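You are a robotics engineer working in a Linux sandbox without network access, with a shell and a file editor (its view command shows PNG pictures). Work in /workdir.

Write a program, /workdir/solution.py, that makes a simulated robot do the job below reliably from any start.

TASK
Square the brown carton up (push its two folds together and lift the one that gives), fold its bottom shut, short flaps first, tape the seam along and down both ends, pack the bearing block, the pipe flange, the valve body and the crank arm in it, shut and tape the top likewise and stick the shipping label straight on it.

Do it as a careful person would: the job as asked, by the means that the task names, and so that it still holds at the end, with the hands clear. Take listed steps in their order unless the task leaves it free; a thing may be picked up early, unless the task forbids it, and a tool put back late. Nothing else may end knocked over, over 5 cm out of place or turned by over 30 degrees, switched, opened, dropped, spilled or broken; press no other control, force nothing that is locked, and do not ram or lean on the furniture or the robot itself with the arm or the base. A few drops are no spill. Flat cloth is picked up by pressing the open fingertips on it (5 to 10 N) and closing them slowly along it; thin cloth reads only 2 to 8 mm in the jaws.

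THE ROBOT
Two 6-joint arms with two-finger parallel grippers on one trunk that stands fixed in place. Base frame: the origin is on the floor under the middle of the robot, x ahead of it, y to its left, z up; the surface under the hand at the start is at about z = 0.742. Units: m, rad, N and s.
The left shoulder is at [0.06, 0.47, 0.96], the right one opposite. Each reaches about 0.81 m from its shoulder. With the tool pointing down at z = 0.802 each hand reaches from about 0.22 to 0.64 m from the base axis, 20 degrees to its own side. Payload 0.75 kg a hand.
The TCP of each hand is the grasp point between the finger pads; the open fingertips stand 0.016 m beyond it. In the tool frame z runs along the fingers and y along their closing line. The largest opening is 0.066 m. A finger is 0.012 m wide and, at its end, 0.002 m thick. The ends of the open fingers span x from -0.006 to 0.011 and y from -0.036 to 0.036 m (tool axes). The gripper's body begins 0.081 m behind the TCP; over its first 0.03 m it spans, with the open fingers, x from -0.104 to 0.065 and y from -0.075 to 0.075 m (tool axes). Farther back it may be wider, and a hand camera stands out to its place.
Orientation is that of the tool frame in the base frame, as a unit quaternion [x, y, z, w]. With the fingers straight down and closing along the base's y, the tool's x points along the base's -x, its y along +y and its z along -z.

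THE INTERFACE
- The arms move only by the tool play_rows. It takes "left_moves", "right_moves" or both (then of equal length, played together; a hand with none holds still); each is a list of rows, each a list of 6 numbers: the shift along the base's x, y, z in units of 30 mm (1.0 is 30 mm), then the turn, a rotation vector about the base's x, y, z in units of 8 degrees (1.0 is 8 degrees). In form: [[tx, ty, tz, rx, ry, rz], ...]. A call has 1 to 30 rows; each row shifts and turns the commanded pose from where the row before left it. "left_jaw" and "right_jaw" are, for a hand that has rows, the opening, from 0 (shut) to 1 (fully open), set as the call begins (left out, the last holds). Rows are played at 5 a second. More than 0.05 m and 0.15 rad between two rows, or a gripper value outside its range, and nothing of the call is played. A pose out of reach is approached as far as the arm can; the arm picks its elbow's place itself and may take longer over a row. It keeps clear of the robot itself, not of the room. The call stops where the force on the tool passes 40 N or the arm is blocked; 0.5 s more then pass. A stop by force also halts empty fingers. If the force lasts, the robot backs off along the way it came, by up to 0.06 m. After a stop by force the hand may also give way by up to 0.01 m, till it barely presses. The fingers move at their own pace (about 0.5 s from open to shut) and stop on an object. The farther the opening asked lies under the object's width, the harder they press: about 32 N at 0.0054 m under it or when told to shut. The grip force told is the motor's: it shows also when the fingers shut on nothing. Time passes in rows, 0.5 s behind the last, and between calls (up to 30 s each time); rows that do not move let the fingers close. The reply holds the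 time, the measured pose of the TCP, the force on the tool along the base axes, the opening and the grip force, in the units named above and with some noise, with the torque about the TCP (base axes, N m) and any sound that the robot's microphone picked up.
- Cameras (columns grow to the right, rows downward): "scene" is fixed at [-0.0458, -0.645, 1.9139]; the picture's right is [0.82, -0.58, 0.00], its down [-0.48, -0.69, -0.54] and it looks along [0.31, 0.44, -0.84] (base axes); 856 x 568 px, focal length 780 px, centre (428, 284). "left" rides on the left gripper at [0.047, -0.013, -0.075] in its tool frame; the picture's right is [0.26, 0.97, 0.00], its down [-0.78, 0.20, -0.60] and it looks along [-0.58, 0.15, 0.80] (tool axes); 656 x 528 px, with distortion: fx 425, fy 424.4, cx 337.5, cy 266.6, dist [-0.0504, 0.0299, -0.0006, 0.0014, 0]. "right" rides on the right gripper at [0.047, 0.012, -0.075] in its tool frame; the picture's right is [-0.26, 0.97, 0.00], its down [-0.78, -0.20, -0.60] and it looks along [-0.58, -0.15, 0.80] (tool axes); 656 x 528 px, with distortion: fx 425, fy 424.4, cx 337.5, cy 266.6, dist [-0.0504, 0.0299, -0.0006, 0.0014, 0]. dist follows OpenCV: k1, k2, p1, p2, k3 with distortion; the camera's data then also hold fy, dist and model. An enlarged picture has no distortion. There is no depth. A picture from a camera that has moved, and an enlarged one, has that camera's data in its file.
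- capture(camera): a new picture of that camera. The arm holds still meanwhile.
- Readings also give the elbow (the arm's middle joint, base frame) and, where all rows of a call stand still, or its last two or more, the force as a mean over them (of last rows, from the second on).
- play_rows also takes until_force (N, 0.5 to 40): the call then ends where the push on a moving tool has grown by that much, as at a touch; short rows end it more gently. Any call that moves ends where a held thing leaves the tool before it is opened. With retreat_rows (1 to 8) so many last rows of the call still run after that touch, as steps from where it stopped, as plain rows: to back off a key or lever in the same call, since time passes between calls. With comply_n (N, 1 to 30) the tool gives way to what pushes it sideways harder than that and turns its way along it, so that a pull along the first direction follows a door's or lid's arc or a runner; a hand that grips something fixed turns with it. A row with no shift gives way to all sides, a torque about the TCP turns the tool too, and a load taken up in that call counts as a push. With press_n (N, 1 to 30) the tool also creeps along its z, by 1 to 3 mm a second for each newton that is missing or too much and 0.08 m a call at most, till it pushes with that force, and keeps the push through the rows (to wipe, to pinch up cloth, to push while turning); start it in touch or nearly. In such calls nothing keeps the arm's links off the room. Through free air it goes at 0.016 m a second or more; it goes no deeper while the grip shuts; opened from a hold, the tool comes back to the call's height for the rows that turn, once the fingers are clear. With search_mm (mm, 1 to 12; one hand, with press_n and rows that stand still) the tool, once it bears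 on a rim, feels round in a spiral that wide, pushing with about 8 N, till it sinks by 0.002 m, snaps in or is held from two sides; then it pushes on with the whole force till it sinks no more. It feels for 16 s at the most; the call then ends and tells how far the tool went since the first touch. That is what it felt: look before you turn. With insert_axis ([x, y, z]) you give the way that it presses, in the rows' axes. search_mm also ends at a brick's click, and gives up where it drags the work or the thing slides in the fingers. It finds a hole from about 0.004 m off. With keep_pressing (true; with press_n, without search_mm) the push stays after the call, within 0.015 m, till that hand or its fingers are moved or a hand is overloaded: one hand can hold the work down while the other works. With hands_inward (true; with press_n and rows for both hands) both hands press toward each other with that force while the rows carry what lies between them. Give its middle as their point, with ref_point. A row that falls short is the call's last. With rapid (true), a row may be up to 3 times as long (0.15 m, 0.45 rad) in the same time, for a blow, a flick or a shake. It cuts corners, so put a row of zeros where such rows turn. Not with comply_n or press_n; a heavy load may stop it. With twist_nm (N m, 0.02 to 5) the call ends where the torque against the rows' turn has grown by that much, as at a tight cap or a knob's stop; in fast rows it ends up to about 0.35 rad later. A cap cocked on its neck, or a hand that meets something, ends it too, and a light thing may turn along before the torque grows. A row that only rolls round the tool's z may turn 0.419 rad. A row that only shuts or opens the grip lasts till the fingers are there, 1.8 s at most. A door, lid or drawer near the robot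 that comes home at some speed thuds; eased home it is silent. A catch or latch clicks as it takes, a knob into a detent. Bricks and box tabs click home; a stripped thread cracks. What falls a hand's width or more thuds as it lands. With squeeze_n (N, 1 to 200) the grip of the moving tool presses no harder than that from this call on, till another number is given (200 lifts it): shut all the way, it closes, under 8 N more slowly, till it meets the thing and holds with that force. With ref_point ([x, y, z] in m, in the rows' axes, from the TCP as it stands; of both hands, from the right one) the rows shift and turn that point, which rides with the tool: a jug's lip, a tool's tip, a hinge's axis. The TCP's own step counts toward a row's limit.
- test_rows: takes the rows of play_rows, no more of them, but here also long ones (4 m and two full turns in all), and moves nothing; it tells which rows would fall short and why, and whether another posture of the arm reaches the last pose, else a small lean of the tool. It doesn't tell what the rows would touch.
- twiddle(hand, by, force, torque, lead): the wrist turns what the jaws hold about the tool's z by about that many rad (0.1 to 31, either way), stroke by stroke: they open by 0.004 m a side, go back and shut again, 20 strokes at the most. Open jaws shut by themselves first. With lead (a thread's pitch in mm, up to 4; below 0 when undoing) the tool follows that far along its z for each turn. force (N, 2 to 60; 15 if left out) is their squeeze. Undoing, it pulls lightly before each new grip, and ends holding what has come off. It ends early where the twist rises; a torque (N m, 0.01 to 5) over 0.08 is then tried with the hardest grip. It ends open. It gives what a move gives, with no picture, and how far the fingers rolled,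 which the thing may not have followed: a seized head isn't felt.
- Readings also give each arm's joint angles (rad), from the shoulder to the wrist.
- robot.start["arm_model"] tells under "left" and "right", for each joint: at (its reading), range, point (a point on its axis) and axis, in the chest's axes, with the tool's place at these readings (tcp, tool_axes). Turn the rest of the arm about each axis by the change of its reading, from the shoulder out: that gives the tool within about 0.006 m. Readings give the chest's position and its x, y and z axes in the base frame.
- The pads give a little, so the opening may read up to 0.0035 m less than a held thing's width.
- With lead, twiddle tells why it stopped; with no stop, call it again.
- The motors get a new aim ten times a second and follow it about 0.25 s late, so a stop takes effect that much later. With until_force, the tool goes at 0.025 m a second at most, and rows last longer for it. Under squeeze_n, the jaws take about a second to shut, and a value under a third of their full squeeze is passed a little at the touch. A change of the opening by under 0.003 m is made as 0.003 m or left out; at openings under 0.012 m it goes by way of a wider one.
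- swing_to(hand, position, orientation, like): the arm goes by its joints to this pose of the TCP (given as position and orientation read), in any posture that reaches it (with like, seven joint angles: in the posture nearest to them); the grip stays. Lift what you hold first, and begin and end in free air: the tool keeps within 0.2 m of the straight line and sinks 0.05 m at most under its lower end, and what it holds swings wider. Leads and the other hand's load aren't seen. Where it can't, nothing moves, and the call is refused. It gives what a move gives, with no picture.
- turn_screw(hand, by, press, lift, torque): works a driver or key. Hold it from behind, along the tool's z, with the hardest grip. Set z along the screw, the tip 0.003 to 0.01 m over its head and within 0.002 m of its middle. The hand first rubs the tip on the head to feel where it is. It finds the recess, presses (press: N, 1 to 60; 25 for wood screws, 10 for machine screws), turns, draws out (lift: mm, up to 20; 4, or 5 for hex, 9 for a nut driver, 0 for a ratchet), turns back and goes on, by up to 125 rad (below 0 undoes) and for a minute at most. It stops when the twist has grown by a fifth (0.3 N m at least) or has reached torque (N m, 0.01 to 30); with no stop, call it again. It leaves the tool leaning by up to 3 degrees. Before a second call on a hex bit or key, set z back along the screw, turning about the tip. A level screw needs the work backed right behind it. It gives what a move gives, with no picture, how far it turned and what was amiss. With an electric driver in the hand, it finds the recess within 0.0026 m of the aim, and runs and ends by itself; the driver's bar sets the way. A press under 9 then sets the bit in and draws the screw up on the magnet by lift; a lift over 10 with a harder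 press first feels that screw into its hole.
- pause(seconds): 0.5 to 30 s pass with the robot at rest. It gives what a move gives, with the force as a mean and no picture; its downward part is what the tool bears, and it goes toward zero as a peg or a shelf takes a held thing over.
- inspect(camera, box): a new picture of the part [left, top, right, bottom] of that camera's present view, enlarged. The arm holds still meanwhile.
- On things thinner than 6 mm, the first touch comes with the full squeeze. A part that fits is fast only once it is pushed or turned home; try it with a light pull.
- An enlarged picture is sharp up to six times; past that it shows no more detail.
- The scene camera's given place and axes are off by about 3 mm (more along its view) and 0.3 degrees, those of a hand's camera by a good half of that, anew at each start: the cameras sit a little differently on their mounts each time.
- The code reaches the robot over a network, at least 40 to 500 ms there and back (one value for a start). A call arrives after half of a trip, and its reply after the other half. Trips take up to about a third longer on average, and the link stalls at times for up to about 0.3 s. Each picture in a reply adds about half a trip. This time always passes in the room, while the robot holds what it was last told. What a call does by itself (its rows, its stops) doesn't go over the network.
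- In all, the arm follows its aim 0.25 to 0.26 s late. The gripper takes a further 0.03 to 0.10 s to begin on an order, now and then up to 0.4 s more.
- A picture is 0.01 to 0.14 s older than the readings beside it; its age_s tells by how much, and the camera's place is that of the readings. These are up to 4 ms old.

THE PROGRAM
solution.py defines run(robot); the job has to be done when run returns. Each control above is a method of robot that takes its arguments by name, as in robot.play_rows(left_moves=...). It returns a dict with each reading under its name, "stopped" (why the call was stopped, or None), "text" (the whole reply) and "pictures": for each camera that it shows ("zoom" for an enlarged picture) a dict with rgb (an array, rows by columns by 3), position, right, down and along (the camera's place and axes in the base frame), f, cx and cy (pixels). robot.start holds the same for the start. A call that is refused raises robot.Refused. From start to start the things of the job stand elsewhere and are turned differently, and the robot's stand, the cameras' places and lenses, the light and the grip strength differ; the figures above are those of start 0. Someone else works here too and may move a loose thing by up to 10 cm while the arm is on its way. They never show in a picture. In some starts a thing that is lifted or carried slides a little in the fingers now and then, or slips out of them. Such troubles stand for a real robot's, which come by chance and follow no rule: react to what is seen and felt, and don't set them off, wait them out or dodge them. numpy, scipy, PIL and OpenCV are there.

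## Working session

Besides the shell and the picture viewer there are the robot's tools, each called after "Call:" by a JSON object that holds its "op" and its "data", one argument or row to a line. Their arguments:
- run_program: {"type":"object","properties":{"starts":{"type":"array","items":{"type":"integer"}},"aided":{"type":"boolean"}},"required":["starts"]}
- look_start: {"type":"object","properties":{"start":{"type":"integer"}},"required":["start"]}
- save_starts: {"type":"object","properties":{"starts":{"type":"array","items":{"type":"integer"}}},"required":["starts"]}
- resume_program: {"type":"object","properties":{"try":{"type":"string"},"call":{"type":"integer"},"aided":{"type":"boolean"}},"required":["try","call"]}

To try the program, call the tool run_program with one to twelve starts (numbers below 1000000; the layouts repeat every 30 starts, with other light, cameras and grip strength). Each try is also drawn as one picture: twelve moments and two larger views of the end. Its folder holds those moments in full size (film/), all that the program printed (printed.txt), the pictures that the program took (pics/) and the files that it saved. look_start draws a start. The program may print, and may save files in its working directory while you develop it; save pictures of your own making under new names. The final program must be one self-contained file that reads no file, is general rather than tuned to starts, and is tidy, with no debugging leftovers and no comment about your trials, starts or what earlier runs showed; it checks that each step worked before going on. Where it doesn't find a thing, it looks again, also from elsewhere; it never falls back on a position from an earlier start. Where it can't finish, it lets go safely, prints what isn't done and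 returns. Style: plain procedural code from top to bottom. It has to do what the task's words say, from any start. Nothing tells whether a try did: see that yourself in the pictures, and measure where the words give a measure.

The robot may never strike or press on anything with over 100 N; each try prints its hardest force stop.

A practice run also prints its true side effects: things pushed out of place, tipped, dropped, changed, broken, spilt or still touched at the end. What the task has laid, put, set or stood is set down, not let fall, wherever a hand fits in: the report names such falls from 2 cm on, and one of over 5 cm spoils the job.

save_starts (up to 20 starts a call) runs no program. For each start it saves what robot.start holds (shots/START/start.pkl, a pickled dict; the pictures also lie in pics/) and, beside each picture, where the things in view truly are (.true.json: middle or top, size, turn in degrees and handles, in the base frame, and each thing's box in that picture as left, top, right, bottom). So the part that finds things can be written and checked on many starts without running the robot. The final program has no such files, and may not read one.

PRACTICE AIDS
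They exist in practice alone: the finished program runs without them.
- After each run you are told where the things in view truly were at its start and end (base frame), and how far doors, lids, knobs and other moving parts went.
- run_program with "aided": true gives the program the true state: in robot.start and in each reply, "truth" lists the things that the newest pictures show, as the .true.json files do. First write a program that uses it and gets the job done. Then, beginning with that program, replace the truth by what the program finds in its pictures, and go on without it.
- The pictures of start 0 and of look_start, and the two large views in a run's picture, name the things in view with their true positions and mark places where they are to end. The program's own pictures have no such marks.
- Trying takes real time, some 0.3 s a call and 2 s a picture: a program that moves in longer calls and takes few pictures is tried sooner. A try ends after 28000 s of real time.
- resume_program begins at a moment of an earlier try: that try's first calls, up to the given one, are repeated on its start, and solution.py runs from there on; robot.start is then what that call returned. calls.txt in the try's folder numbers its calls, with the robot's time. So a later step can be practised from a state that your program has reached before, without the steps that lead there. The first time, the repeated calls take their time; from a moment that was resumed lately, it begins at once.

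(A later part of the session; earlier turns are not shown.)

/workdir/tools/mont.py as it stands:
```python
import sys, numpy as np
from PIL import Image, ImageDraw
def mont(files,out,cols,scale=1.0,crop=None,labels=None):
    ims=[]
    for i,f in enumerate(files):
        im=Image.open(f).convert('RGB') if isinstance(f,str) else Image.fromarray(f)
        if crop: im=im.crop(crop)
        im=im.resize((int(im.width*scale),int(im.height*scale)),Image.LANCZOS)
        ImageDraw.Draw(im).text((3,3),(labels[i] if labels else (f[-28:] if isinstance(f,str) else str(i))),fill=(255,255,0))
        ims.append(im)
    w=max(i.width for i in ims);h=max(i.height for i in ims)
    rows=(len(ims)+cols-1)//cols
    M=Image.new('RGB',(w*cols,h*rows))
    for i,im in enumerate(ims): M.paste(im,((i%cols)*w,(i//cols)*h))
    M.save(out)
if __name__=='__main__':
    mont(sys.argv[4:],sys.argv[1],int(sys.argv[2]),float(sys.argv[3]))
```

View /tmp/inside.png

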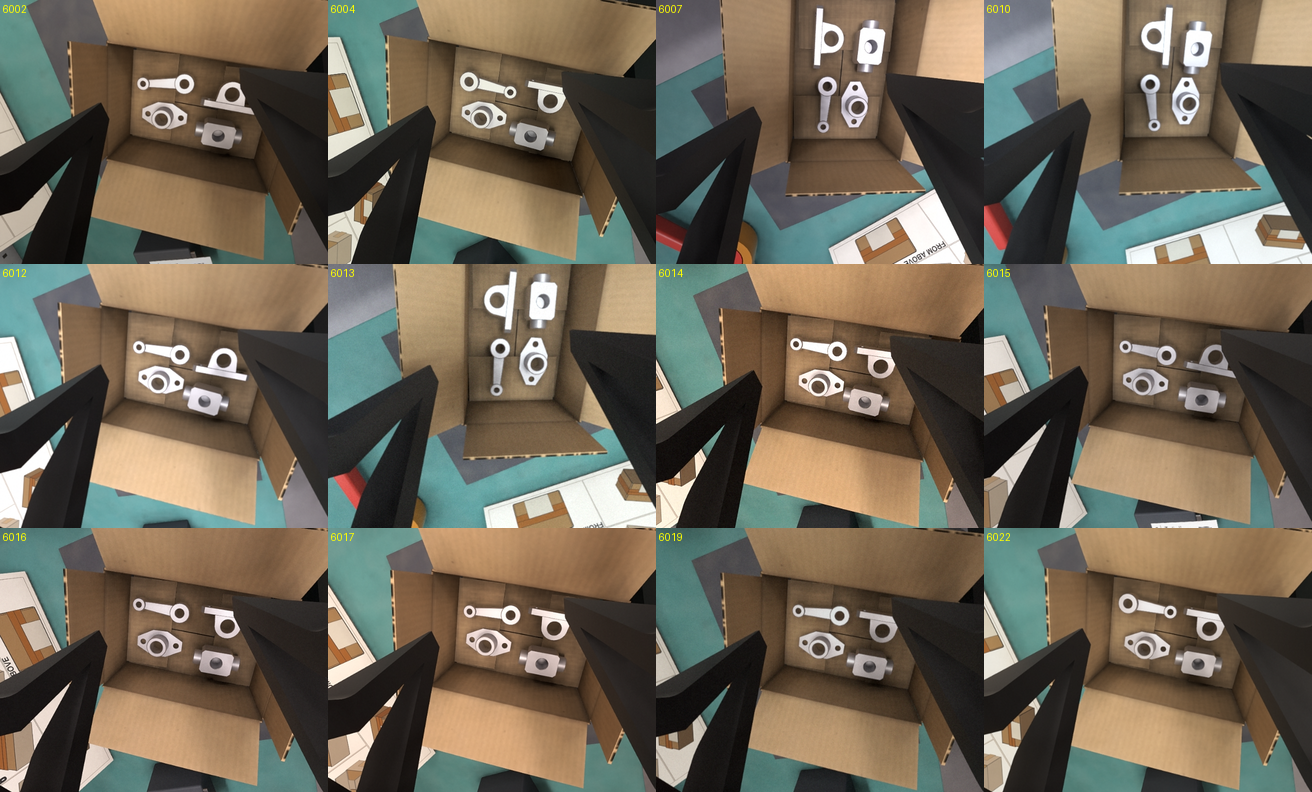

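View /tmp/bottom.png

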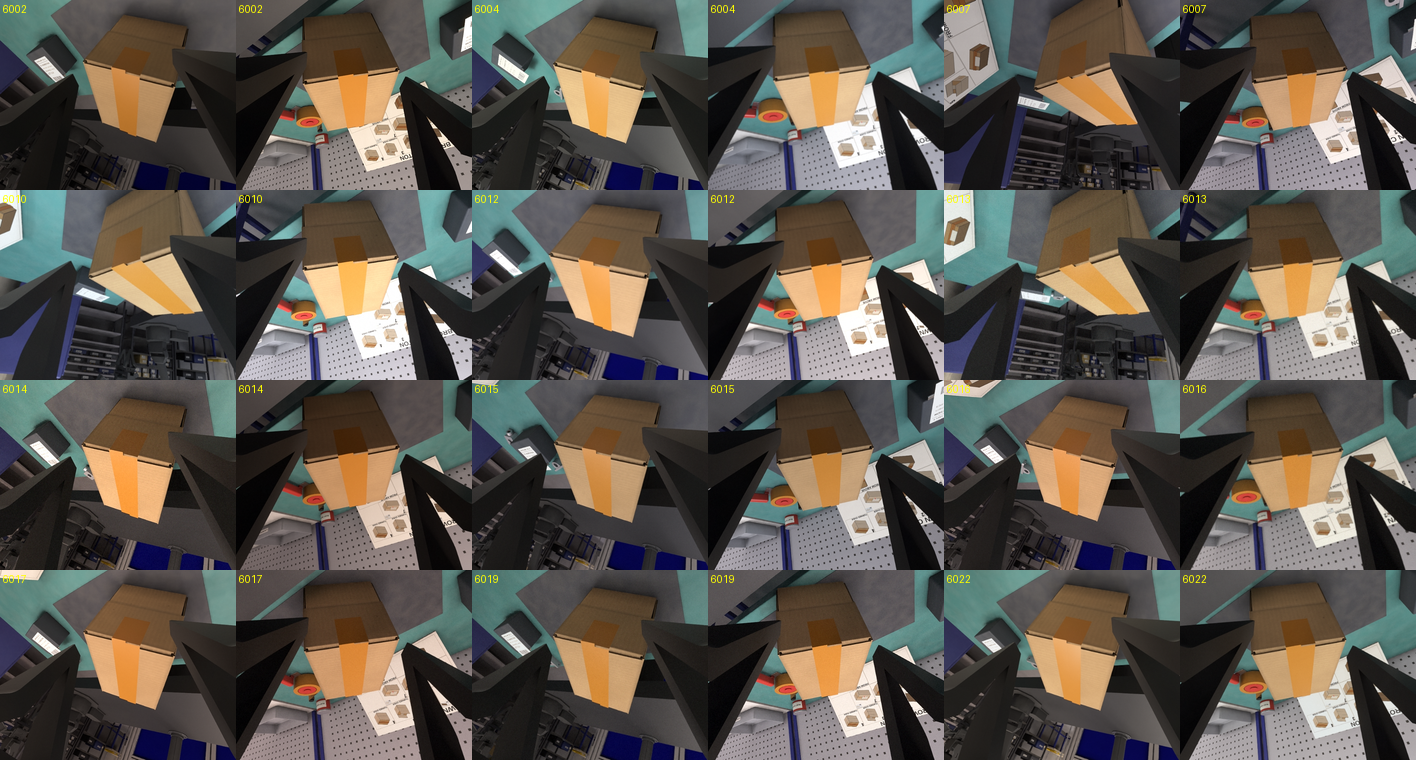

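View /tmp/top.png

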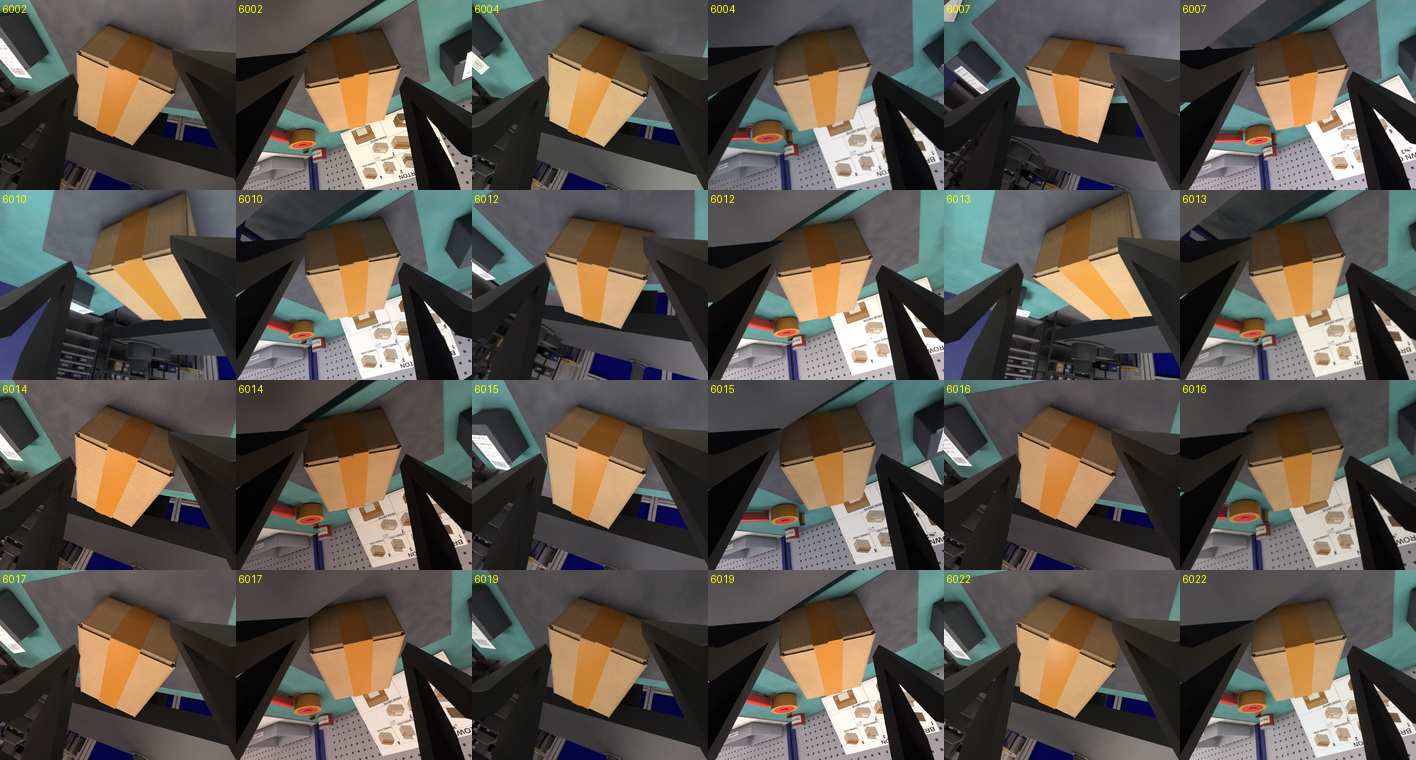

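View /tmp/label.png

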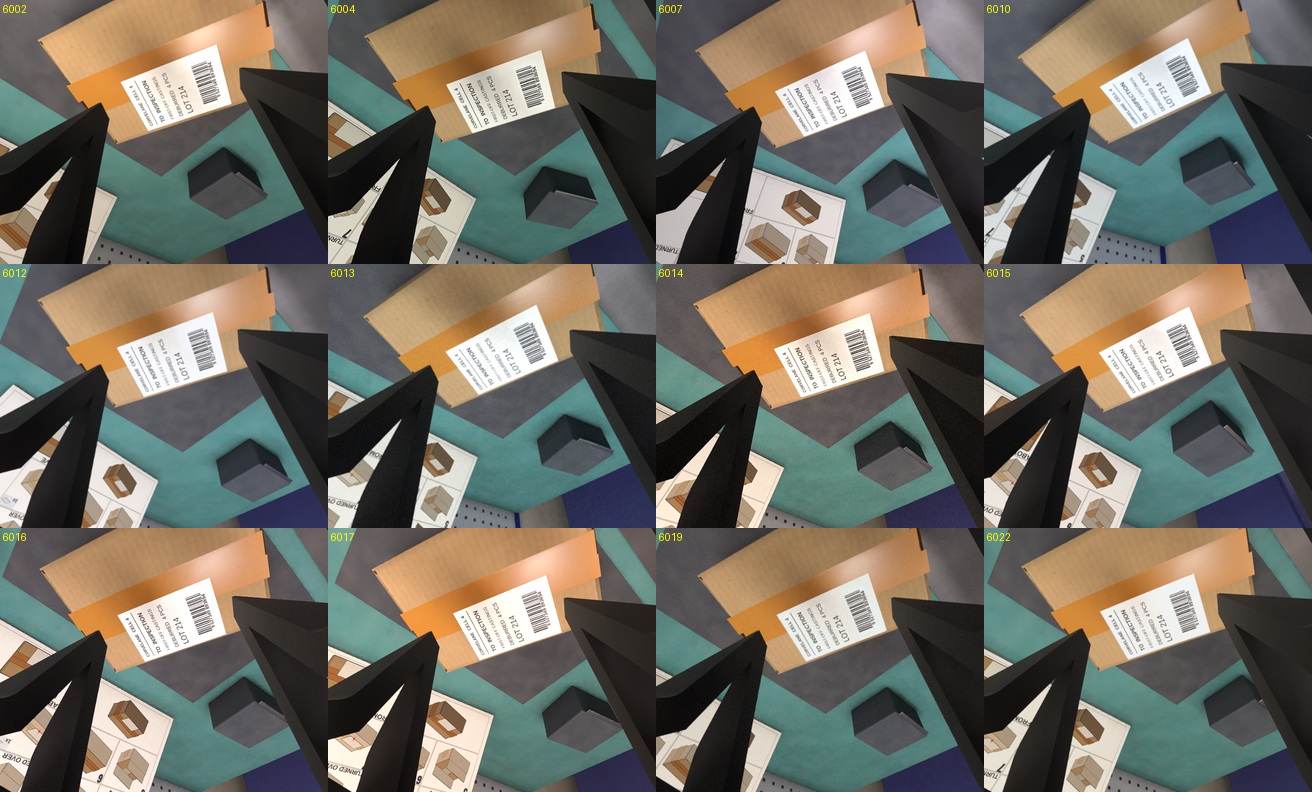

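```bash
cd /workdir && for s in 6002 6007 6012 6013 6019; do echo "$s: swing_to at: $(grep swing_to runs/126_start$s/calls.txt | awk '{printf "%s(%ss) ", $1, $2}')"; echo -n "   "; ls runs/126_start$s/pics/*.png | sed 's/.*\///; s/.png//; s/_left/L/; s/_right/R/; s/_zoom/Z/; s/_scene/S/' | sort -n | awk '{printf "%s ", $1}' | cut -c 90-; echo; done; sed -n 600,645p solution.py; sed -n 776,790p solution.py; sed -n 855,901p solution.py
```

```text
6002: swing_to at: 48(93.6s) 49(94.6s) 104(179.3s) 105(180.2s) 888(1496.0s) 889(1496.9s) 
    060R 067L 068R 072L 073R 074Z 091L 092R 093Z 132L 133R 135Z 167L 168R 169Z 192L 193R 194Z 261L 262R 263Z 294R 295Z 298R 303R 314R 317R 328R 365R 375R 388R 399R 409R 413L 414R 415Z 418R 421L 448L 449R 450Z 466L 467R 468Z 485L 486R 487Z 491L 504L 509L 531L 532R 533Z 536L 541R 546R 567L 568R 569Z 573R 577L 581L 607L 608R 609Z 612L 616R 621R 644L 645R 646Z 649R 681L 682R 683Z 699L 700R 701Z 727R 728Z 731R 735R 745R 748R 759R 800R 807R 819R 829R 832L 833R 834Z 838R 841L 844L 856R 857Z 861R 940L 941R 942Z 945R 

6007: swing_to at: 48(88.3s) 49(89.2s) 416(638.4s) 417(639.3s) 949(1473.8s) 950(1474.7s) 
    059R 066L 067R 071L 075L 076R 077Z 096L 097R 098Z 118L 119R 120Z 139L 140R 141Z 188L 189R 190Z 215L 216R 217Z 285L 286R 287Z 318R 319Z 323R 327R 339R 342R 356R 394R 407R 416R 424R 438R 446R 468R 478R 481L 482R 483Z 486R 489L 518L 519R 520Z 537L 538R 539Z 556L 557R 558Z 562L 567L 590L 591R 592Z 595L 599R 604R 627L 628R 629Z 632R 637L 641L 666L 667R 668Z 671L 676R 681R 705L 706R 707Z 710R 741L 742R 743Z 759L 760R 761Z 789R 790Z 794R 799R 809R 812R 825R 866R 874R 887R 897R 900L 901R 902Z 905R 908L 911L 926R 927Z 932R 1003L 1004R 1005Z 1008R 

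6012: swing_to at: 48(84.6s) 49(85.4s) 1062(1585.9s) 1063(1586.7s) 
    057R 065L 066R 070L 071R 072Z 089L 090R 091Z 135L 136R 137Z 158L 159R 160Z 227L 228R 229Z 261R 262Z 266R 272R 282R 285R 298R 340R 351R 362R 374R 385R 388L 389R 390Z 394R 397L 425L 426R 427Z 445L 446R 447Z 464L 465R 466Z 470L 475L 498L 499R 500Z 503L 507R 512R 536L 537R 538Z 541R 545L 550L 570L 571R 572Z 575L 580R 585R 608L 609R 610Z 613R 645L 646R 647Z 663L 664R 665Z 692R 693Z 696R 701R 711R 714R 726R 743R 759R 774R 788R 805R 841R 851R 863R 874R 884R 887L 888R 889Z 894R 897L 903R 904Z 907R 912R 921R 924R 935R 973R 981R 994R 1004R 1007L 1008R 1009Z 1012R 1015L 1018L 1031R 1032Z 1036R 1114L 1115R 1116Z 1119R 

6013: swing_to at: 48(84.6s) 49(85.4s) 383(550.2s) 384(551.0s) 923(1339.7s) 924(1340.5s) 
    058R 065L 066R 070L 071R 072Z 091L 092R 093Z 142L 143R 144Z 166L 167R 168Z 236L 237R 238Z 268R 269Z 272R 278R 289R 292R 304R 344R 359R 368R 377R 392R 406R 429R 439R 442L 443R 444Z 447R 451L 481L 482R 483Z 500L 501R 502Z 519L 520R 521Z 526L 531L 552L 553R 554Z 558L 562R 567R 592L 593R 594Z 597R 601L 605L 626L 627R 628Z 631L 635R 639R 668L 669R 670Z 673R 705L 706R 707Z 724L 725R 726Z 754R 755Z 759R 764R 773R 776R 787R 825R 835R 842R 855R 864R 867L 868R 869Z 872R 876L 879L 891R 892Z 897R 973L 974R 975Z 978R 

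6019: swing_to at: 48(87.2s) 49(88.0s) 881(1343.8s) 882(1344.6s) 
    059R 066L 067R 071L 072R 073Z 093L 094R 095Z 143L 144R 145Z 167L 168R 169Z 237L 238R 239Z 270R 271Z 275R 281R 291R 294R 307R 349R 362R 375R 388R 398R 402L 403R 404Z 407R 410L 438L 439R 440Z 457L 458R 459Z 476L 477R 478Z 482L 487L 510L 511R 512Z 515L 519R 524R 551L 552R 553Z 556R 560L 566L 590L 591R 592Z 595L 599R 604R 629L 630R 631Z 634R 666L 667R 668Z 685L 686R 687Z 715R 716Z 720R 725R 734R 737R 749R 787R 798R 811R 820R 823L 824R 825Z 830R 833L 836L 850R 851Z 855R 932L 933R 934Z 937R 

    while done < count:
        orders = {hand: orders_for(S, hand, path[done:done + 30]) for hand, path in paths.items()}
        rows, used = {hand: [] for hand in paths}, 0
        for k in range(min(30, count - done)):
            gaps = [gap(S["order"][hand], orders[hand][k][0]) for hand in paths]
            parts = min(30, max(1, *(int(np.ceil(max(d / 0.048, a / 0.145))) for d, a in gaps)))
            if len(rows[next(iter(paths))]) + parts > 30:
                break
            for hand in paths:
                A, (B, S["joints"][hand], S["heading"][hand]) = S["order"][hand], orders[hand][k]
                row = np.concatenate([(B[:3, 3] - A[:3, 3]) / 0.03, rotvec(B[:3, :3] @ A[:3, :3].T) / (8 * DEG)]) / parts
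                rows[hand] += [row.tolist()] * parts
                S["order"][hand], S["aim"][hand] = B, paths[hand][done + k]
            used += 1
        call = dict(options)
        for hand in paths:
            call[hand + "_moves"] = rows[hand]
            if jaws and hand in jaws and done == 0:
                call[hand + "_jaw"] = float(np.clip(jaws[hand] / JAW, 0, 1))
        S["reply"] = S["robot"].play_rows(**call)
        done += used
        S["pushing"].update({hand: S["push"][hand] for hand in paths})
        for hand in paths:
            measured = read_joints(S["reply"], hand) + offsets(S, hand)
            if np.abs(measured - S["joints"][hand]).max() > 1.0:
                S["joints"][hand] = joints_for(hand, S["aim"][hand], measured)
        if S["reply"]["stopped"]:
            for hand in HANDS:
                resume_from_here(S, hand)
            raise Trouble("the arms were " + S["reply"]["stopped"])


def move(S, left=None, right=None, step=0.035, turn=0.14, **options):
    """Straight lines through one pose or a list of poses for each hand; lists are walked side by side."""
    goals = {hand: [g] if isinstance(g, np.ndarray) else list(g) for hand, g in zip(HANDS, (left, right)) if g is not None}
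    paths, last = {hand: [] for hand in goals}, dict(S["aim"])
    for k in range(max(len(g) for g in goals.values())):
        ahead = {hand: g[min(k, len(g) - 1)] for hand, g in goals.items()}
        count = max(1, *(int(np.ceil(max(np.divide(gap(last[hand], T), (step, turn))) - 1e-6)) for hand, T in ahead.items()))
        for hand, T in ahead.items():
            paths[hand] += [blend(last[hand], T, (i + 1) / count) for i in range(count)]
            last[hand] = T
    follow(S, **paths, **options)


def hull(T):
def feel(S, hand, way, limit, step=0.002, behind=0.0035):
    """Creep along a way till the tool stays behind its aim. Returns whether it met something."""
    start, before = S["aim"][hand], lag(S, hand)[:3] @ way
    for distance in np.arange(step, limit + step / 2, step):
        follow(S, **{hand: [shifted(start, distance * way)]})
        if lag(S, hand)[:3] @ way - before > behind:
            return True
    return False


def strongest_push(S, hand, way):
    """The most that the soft joints give along a way before the arm counts as blocked."""
    model, points, dirs = arm_chain(hand, S["joints"][hand])
    J = np.cross(dirs, model[:3, 3] - points)
    return 0.056 / np.linalg.norm(J.T @ (J @ way / STIFFNESS))
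def lift_off(S, *hands):
    """The hands stop pushing and rise straight up a little, so that they drag nothing along."""
    S["push"].update({hand: np.zeros(3) for hand in hands})
    move(S, **{hand: [shifted(S["aim"][hand], up * EZ) for up in (0.004, 0.014)] for hand in hands})


def withdraw(S, *hands):
    """The hands back off the way their fingers point, then rise."""
    lift_off(S, *hands)
    ways = {}
    for hand in hands:
        back = shifted(S["aim"][hand], -0.04 * S["aim"][hand][:3, 2])
        ways[hand] = [back, eased(hand, shifted(back, EZ * np.clip(0.97 - at(back, TIP)[2], 0.0, 0.15)))]
    move(S, **ways, step=0.02)


def release(S, hand, opening):
    S["taken"].pop(hand, None)
    S["load"][hand] = (TIP, 0.0)
    set_jaw(S, hand, opening)


def back_off(S):
    """Both hands leave their work, and what they still hold is set down where it was taken."""
    if S["grip"] is not None:
        set_jaw(S, "right", 0.0, 2, squeeze_n=200)
    withdraw(S, *HANDS)
    for hand in HANDS:
        anchor(S, hand)
    for hand, (T, size) in list(S["taken"].items()):
        if holds(S, hand, size):
            travel(S, **{hand: eased(hand, shifted(T, 0.08 * EZ))}, floor=0.97)
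            go(S, hand, T, step=0.012)
        release(S, hand, min(size + 0.02, JAW))
        withdraw(S, hand)


def attempt(S, action, *args, **options):
    """Do something with the hands; where it goes wrong, they back off. Returns whether it ran to its end."""
    for then in (lambda S: action(S, *args, **options), back_off, back_off, back_off):
        try:
            then(S)
            return then is not back_off
        except Trouble as trouble:
            print(trouble)
    raise Trouble("the hands can't get clear")
```

```bash
cd /workdir && sed -n 66,108p runs/126_start6002/calls.txt | awk '{printf "%s:%s:%s  ", $1,$2,substr($4,1,4)}'; echo; echo; sed -n 66,125p runs/126_start6019/calls.txt | awk '{printf "%s:%s:%s  ", $1,$2,substr($4,1,4)}'; echo; sed -n '/squaring up$/,/^def square_up/p' solution.py | head -230; sed -n '/^def square_up/,/^# ---/p' solution.py
```

```text
66:123.0:play  67:123.9:play  68:125.0:play  69:127.8:play  70:132.9:play  71:134.2:paus  72:134.4:capt  73:134.8:capt  74:135.1:insp  75:137.9:play  76:139.7:play  77:141.0:play  78:141.9:play  79:142.9:play  80:143.8:play  81:144.8:play  82:145.7:play  83:146.6:play  84:147.6:play  85:148.5:play  86:149.4:play  87:150.6:play  88:151.6:play  89:152.5:play  90:153.4:play  91:154.3:play  92:155.2:play  93:156.2:play  94:157.1:play  95:158.1:play  96:159.0:play  97:160.4:play  98:162.7:play  99:167.4:play  100:170.8:play  101:174.4:play  102:175.5:play  103:178.3:play  104:179.3:swin  105:180.2:swin  106:186.0:play  107:187.2:paus  108:187.4:capt  

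66:114.1:play  67:115.1:play  68:116.1:play  69:116.9:play  70:118.0:play  71:120.6:play  72:126.4:play  73:127.5:paus  74:127.6:capt  75:127.8:capt  76:128.0:insp  77:130.6:play  78:132.2:play  79:133.0:play  80:133.9:play  81:135.1:play  82:135.9:play  83:136.7:play  84:137.5:play  85:138.3:play  86:139.1:play  87:139.9:play  88:140.8:play  89:141.6:play  90:142.6:play  91:143.4:play  92:144.2:play  93:145.0:play  94:145.8:play  95:146.6:play  96:147.4:play  97:148.2:play  98:149.0:play  99:149.8:play  100:151.1:play  101:153.3:play  102:157.9:play  103:161.1:play  104:164.3:play  105:165.8:play  106:168.0:play  107:169.4:play  108:171.6:play  109:173.8:play  110:204.4:paus  111:208.2:play  112:211.0:play  113:212.1:play  114:213.3:play  115:218.2:play  116:219.3:paus  117:219.4:capt  118:219.6:capt  119:219.8:insp  120:224.6:play  121:225.9:play  122:226.7:play  123:227.5:play  124:229.9:play  125:231.8:play  
# ---------------------------------------------------------------- squaring up

FOLD_LIMIT = 135 * DEG
# Tilt, bearing of the fingers and bearing of their closing line, as the left hand turns out of the rising wall's way.
LEFT_TURNS = vec((25, 31, -14), (24, 45, 30), (19, 80, 65), (12, 90, 90)) * DEG


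def wedge_point(grip):
    """The end of the outer finger's pad, with the jaws open: the wedge that takes a fold at its hinge line."""
    return vec(0.004, SIDE[grip["hand"]] * (-1 if grip["rolled"] else 1) * JAW / 2, 0.016)


def wedge(S, grip):
    return at(inv(grip["frame"]), at(tool(S, grip["hand"]), wedge_point(grip)))


def wedge_pose(grip, u, z, tilt, towards, closing, out=0.0):
    upright = leaning(tilt, towards, closing + (0.0 if grip["rolled"] else np.pi))
    R = grip["frame"][:3, :3] @ ry(-SIDE[grip["hand"]] * out) @ upright
    return pose(at(grip["frame"], (u, grip["v"], z)) - R @ wedge_point(grip), R)


def upper_fold(left, fold):
    """Where the fold that gives lies, for the other one at u = left."""
    return vec(left + LENGTH + WIDTH * np.cos(fold), BOARD + WIDTH * np.sin(fold))


def turn_poses(grip, u):
    return [wedge_pose(grip, u - back, 0.001, *turn) for turn, back in zip(LEFT_TURNS, (0, 0.002, 0.004, 0.004))]


def stop_pose(grip, u, z, fold):
    """The left hand as a stop at the lower fold, leaning away as far as the rising wall needs."""
    return wedge_pose(grip, u, z, *LEFT_TURNS[-1], max(0.0, fold - (42 if grip["rolled"] else 54) * DEG))


def lifting_pose(grip, u, z, fold=0.0):
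    return wedge_pose(grip, u, z, 18 * DEG, np.pi, 0.0, max(0.0, fold - 60 * DEG) / 4)


def squaring_grips(frame):
    """Where along its fold each hand takes it, and the way round that suits its arm best."""
    grips = []
    for hand, v in (("left", np.clip(0.15 * frame[0, 0], -0.03, 0.03)), ("right", -0.03)):
        ways = [{"hand": hand, "frame": frame, "v": v, "rolled": rolled} for rolled in (False, True)]
        for grip in ways:
            if hand == "left":
                grip["poses"] = turn_poses(grip, -0.117) + [stop_pose(grip, u, 0.01, a * DEG)
                                                            for u, a in ((-0.09, 55), (-0.06, 70), (-0.03, 84))]
            else:
                grip["poses"] = [lifting_pose(grip, *upper_fold(u, a * DEG), a * DEG)
                                 for u, a in ((-0.11, 0), (-0.02, 84), (-0.02, 135))]
        grips.append(max(ways, key=lambda grip: ease(hand, grip["poses"])[0]))
    return grips


def squeeze_folds(S, low, high, fold, force, down=0.0):
    """Set both hands to push along the line between the two folds."""
    along = low["frame"][:3, :3] @ unit(np.insert(upper_fold(0, fold), 1, high["v"] - low["v"]))
    force = min(force, strongest_push(S, "right", along))
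    S["push"] = {"left": min(0.7 * force, strongest_push(S, "left", along) * 0.8) * along * vec(1, 1, 0) - down * EZ,
                 "right": -force * along}


def spare(S, low, high, fold):
    """By how much the wedges stand farther apart than the folds would at this angle."""
    span = np.linalg.norm(wedge(S, high) - wedge(S, low))
    return span - np.hypot(np.linalg.norm(upper_fold(0, fold) - (0, BOARD)), high["v"] - low["v"])


def slide_onto_fold(S, high, start, end, level):
    """Bring the right wedge in level, putting its height right on the way."""
    S["push"]["right"] = np.zeros(3)
    go(S, "right", lifting_pose(high, start, level), step=0.008)
    for u in np.arange(start - 0.005, end, -0.005):
        go(S, "right", lifting_pose(high, u, level), step=0.005)
        S["bias"]["right"][2] += np.clip(0.55 * (level - wedge(S, high)[2]), -0.003, 0.003)


def break_open(S, low, high, mat):
    """Push the flat carton's folds together at their hinge lines and lift the right one. Returns whether it gave."""
    for height in (0.0092, 0.0078, 0.0106, 0.0092):
        stop = wedge(S, low)[0]
        slide_onto_fold(S, high, min(stop + 0.412, 0.292), stop + 0.366, mat + height)
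        u, _, z = wedge(S, high)
        squeeze_folds(S, low, high, FLAT_FOLD, 18.0, 9.0)
        move(S, turn_poses(low, stop)[0], [lifting_pose(high, u, z)] * 3)
        before = spare(S, low, high, FLAT_FOLD)
        move(S, turn_poses(low, stop)[0], lifting_pose(high, u - 0.002, z + 0.028), step=0.004)
        shrunk = before - spare(S, low, high, FLAT_FOLD)
        if abs(before) < 0.008 and 0.001 < shrunk < 0.005:
            return True
        squeeze_folds(S, low, high, FLAT_FOLD, 3.0, 9.0)
        move(S, turn_poses(low, stop)[0], lifting_pose(high, u, z), step=0.005)
        if abs(before) > 0.008 or shrunk > 0.005:
            break
    return False


def raise_walls(S, low, high, fold):
    """Go on pushing the folds together till the walls stand upright, shoving the carton clear of the left side's things."""
    stop = wedge(S, low)[0]
    over = wedge(S, high)[2] - upper_fold(0, fold)[1]

    def lifted(angle, shift=0.0):
        return lifting_pose(high, *upper_fold(stop + 0.005 + shift, angle) + (0, over), angle)

    before = spare(S, low, high, fold)
    squeeze_folds(S, low, high, 38 * DEG, 6.0, 4.0)
    move(S, stop_pose(low, stop, 0.001, 0.0), [lifted(a) for a in np.linspace(fold, 38 * DEG, 4)[1:]], step=0.006)
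    if abs(spare(S, low, high, 38 * DEG) - before) > 0.009:
        squeeze_folds(S, low, high, fold, 3.0, 4.0)
        move(S, stop_pose(low, stop, 0.001, 0.0), lifted(fold), step=0.008)
        return False
    squeeze_folds(S, low, high, 84 * DEG, 4.0)
    steps = [(a * DEG, 0.095 * (a - 38) / 46) for a in np.linspace(38, 84, 7)[1:]]
    move(S, [stop_pose(low, stop + shift, 0.007, a) for a, shift in steps],
         [lifted(a, shift) for a, shift in steps], step=0.008)
    return True


def overbend(S, low, high):
    """The right wedge alone takes the creases as far as they go, since they spring back, and lets them return."""
    turn, corner, left = high["frame"][:3, :3], wedge(S, high), wedge(S, low)[0] + 0.008
    fold = np.arccos(np.clip((corner[0] - left - LENGTH) / WIDTH, -1, 1))
    over = corner[2] - upper_fold(left, fold)[1]

    def sweep(start, end, press, drive):
        radial = turn @ vec(np.cos(end), 0, np.sin(end))
        S["push"]["right"] = -press * radial + drive * np.cross(radial, turn[:, 1])
        go(S, "right", [lifting_pose(high, *upper_fold(left, a) + (0, over), a) for a in np.linspace(start, end, 5)[1:]],
           step=0.008)

    sweep(fold, 90 * DEG, 12.0, 1.5)
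    S["push"]["left"] = np.zeros(3)
    go(S, "left", [shifted(S["aim"]["left"], k * turn @ vec(-0.04, 0, 0.07)) for k in (1, 3)])
    sweep(90 * DEG, 102 * DEG, 8.0, 1.5)
    sweep(102 * DEG, 116 * DEG, 1.0, 1.5)
    sweep(116 * DEG, FOLD_LIMIT, 0.0, 3.0)
    rest(S, 30)
    sweep(FOLD_LIMIT, 95 * DEG, 0.0, 0.0)
    go(S, "right", [shifted(S["aim"]["right"], turn @ vec(0.06, 0, up)) for up in (0.002, 0.06)], step=0.012)


def push_square(S, T, fold):
    """One go at squaring the carton that lies at T with its walls at this angle."""
    low, high = squaring_grips(T @ pose((0, 0, -BOARD)))
    flat = fold < 8 * DEG
    left, corner = turn_poses(low, -LENGTH / 2 - 0.007)[0 if flat else -1], upper_fold(-LENGTH / 2, fold)
    right, up = lifting_pose(high, corner[0] + 0.032, 0.0 if flat else corner[1]), 0.10 * EZ
    travel(S, [shifted(left, up)] + low["poses"][0 if flat else 3:], [shifted(right, up)] + high["poses"],
           jaws={"left": JAW, "right": JAW})
    move(S, [shifted(left, 0.02 * EZ), shifted(left, 0.01 * EZ)],
         [shifted(right, 0.02 * EZ), shifted(right, 0.01 * EZ)], step=0.02)
    settle(S, "left")
    S["push"]["left"] = -9 * EZ
    go(S, "left", left, step=0.004)
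    if flat:
        feel(S, "right", -EZ, 0.024)
        if not break_open(S, low, high, wedge(S, high)[2]):
            return
        fold = 12.5 * DEG
        squeeze_folds(S, low, high, fold, 10.0, 6.0)
        move(S, turn_poses(low, wedge(S, low)[0])[1:], S["aim"]["right"], turn=0.1)
    else:
        slide_onto_fold(S, high, corner[0] + 0.032, wedge(S, low)[0] + corner[0] + LENGTH / 2, corner[1] - 0.002)
    if raise_walls(S, low, high, fold):
        overbend(S, low, high)


def lying_box(x, fold, shift=0.0):
    """The lying carton whose front wall has this place, shifted along its length."""
    return carton_state("lying", *at(lying(*x), (shift + WIDTH / 2 * np.cos(fold), 0, 0))[:2], x[2], fold)


def front_place(box):
    return vec(*front_frame(box)[:2, 3], box["place"][2])


def squaring_ratings(S, x):
    """How well the flat carton lies there for squaring: on the mat, within both arms' reach and with room for the hands."""
    low, high = squaring_grips(lying(*x) @ pose((0, 0, -BOARD)))
    things, stop = obstacles(S), at(lying(*x), (-LENGTH / 2 - 0.007, low["v"], 0))
    return [ease("left", low["poses"])[0] / 0.55, ease("right", high["poses"])[0] / 0.7,
            *(MAT_SIZE / 2 - abs(stop[:2] - S["mat"])) / 0.012, (0.075 - abs(x[0] - S["mat"][0])) / 0.04,
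            min(room_for(T, things, JAW)
                for T in (low["poses"][0], low["poses"][2], stop_pose(low, -0.117, 0.001, 0.0))) / 0.014,
            room_for(lifting_pose(high, 0.285, 0.0), things, JAW) / 0.010, clearance(flat_model(x)[0][1], things) / 0.012]


def drag_flat(S, start, goal):
    """Press on the flat carton with both hands and slide it over the mat."""
    frames, steps = [blend(lying(*start), lying(*goal), s) for s in np.linspace(0, 1, 6)], {}
    for hand, u, z in (("left", -0.05, 0.005), ("right", 0.105, 0.008)):
        grips = [tip_pose(vec(u, 0, z),
                          leaning(20 * DEG, (1 - SIDE[hand]) * np.pi / 2 + SIDE[hand] * aside * DEG, closing * DEG))
                 for aside in (30, 60, 0) for closing in (90, -90, 60, -120, 120, -60)]
        grip = best_of(grips, lambda grip: (SIDE[hand] * (0.0275 - at(grip, HAND_HULL)[:, 0])).min() / 0.01,
                       lambda grip: ease(hand, [F @ grip for F in frames[::5]])[0] / 0.5,
                       lambda grip: min(room_over_bench(S, F @ grip) for F in frames[::5]) / 0.015)[0]
        pull = 1.2 * unit(at(frames[-1] @ grip, TIP) - at(frames[0] @ grip, TIP))
        sliding = [(F @ grip, (k > 0) * pull - 5 * EZ) for k, F in enumerate(frames)]
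        steps[hand] = [(shifted(frames[0] @ grip, 0.015 * EZ), np.zeros(3)), *sliding, (frames[-1] @ grip, -2 * EZ)]
    come_to_flaps(S, steps, {hand: 0.0 for hand in HANDS}, 0.08)
    bear_along(S, {hand: steps[hand][1:] for hand in HANDS}, most=2.5)
    withdraw(S, *HANDS)


def square_up(S):
def square_up(S):
    """Square the carton, after sliding it to where the hands have room, till its walls stay near upright."""
    box, drags = S["box"], 0
    for _ in range(9):
        x, flat = front_place(box), box["fold"] < 8 * DEG
        if flat and drags < 3 and min(squaring_ratings(S, x)) < 0.65:
            starts = [x] + [vec(ahead, aside, yaw * DEG)
                            for ahead in S["mat"][0] + vec(-0.02, 0.02) for aside in (-0.03, 0.0, 0.03) for yaw in (-5, 5, 15)]
            goal = climb(starts, (0.012, 0.012, 0.05), lambda place: squaring_ratings(S, place), rounds=70)
            if min(squaring_ratings(S, goal)) > min(squaring_ratings(S, x)) + 0.2:
                attempt(S, drag_flat, x, goal)
                box, drags = find_carton(S, lying_box(goal, FLAT_FOLD), box, fold_spread=0.01), drags + 1
                continue
        if attempt(S, push_square, lying(*x), FLAT_FOLD if flat else box["fold"]):
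            withdraw(S, *HANDS)
        box = find_carton(S, *(lying_box(x, fold * DEG, shift)
                               for fold, shift in ((86, 0.095), (2, 0), (18, 0), (35, 0.04), (60, 0.08))), fold_spread=0.25)
        if box["fold"] > 76 * DEG:
            return
    raise Trouble("the carton doesn't stay square")


# ---------------------------------------------------------------- the job
```

```bash
cd /workdir && P=runs/126_start6002 && ls $P/film && python3 tools/mont.py /tmp/m.png 3 0.6 $P/pics/091_left.png $P/pics/092_right.png $P/pics/093_zoom.png $P/pics/132_left.png $P/pics/133_right.png $P/pics/135_zoom.png
```

```text
00_0s.png
01_30s.png
02_82s.png
03_133s.png
04_212s.png
05_340s.png
06_523s.png
07_721s.png
08_891s.png
09_1042s.png
10_1288s.png
11_1500s.png
```

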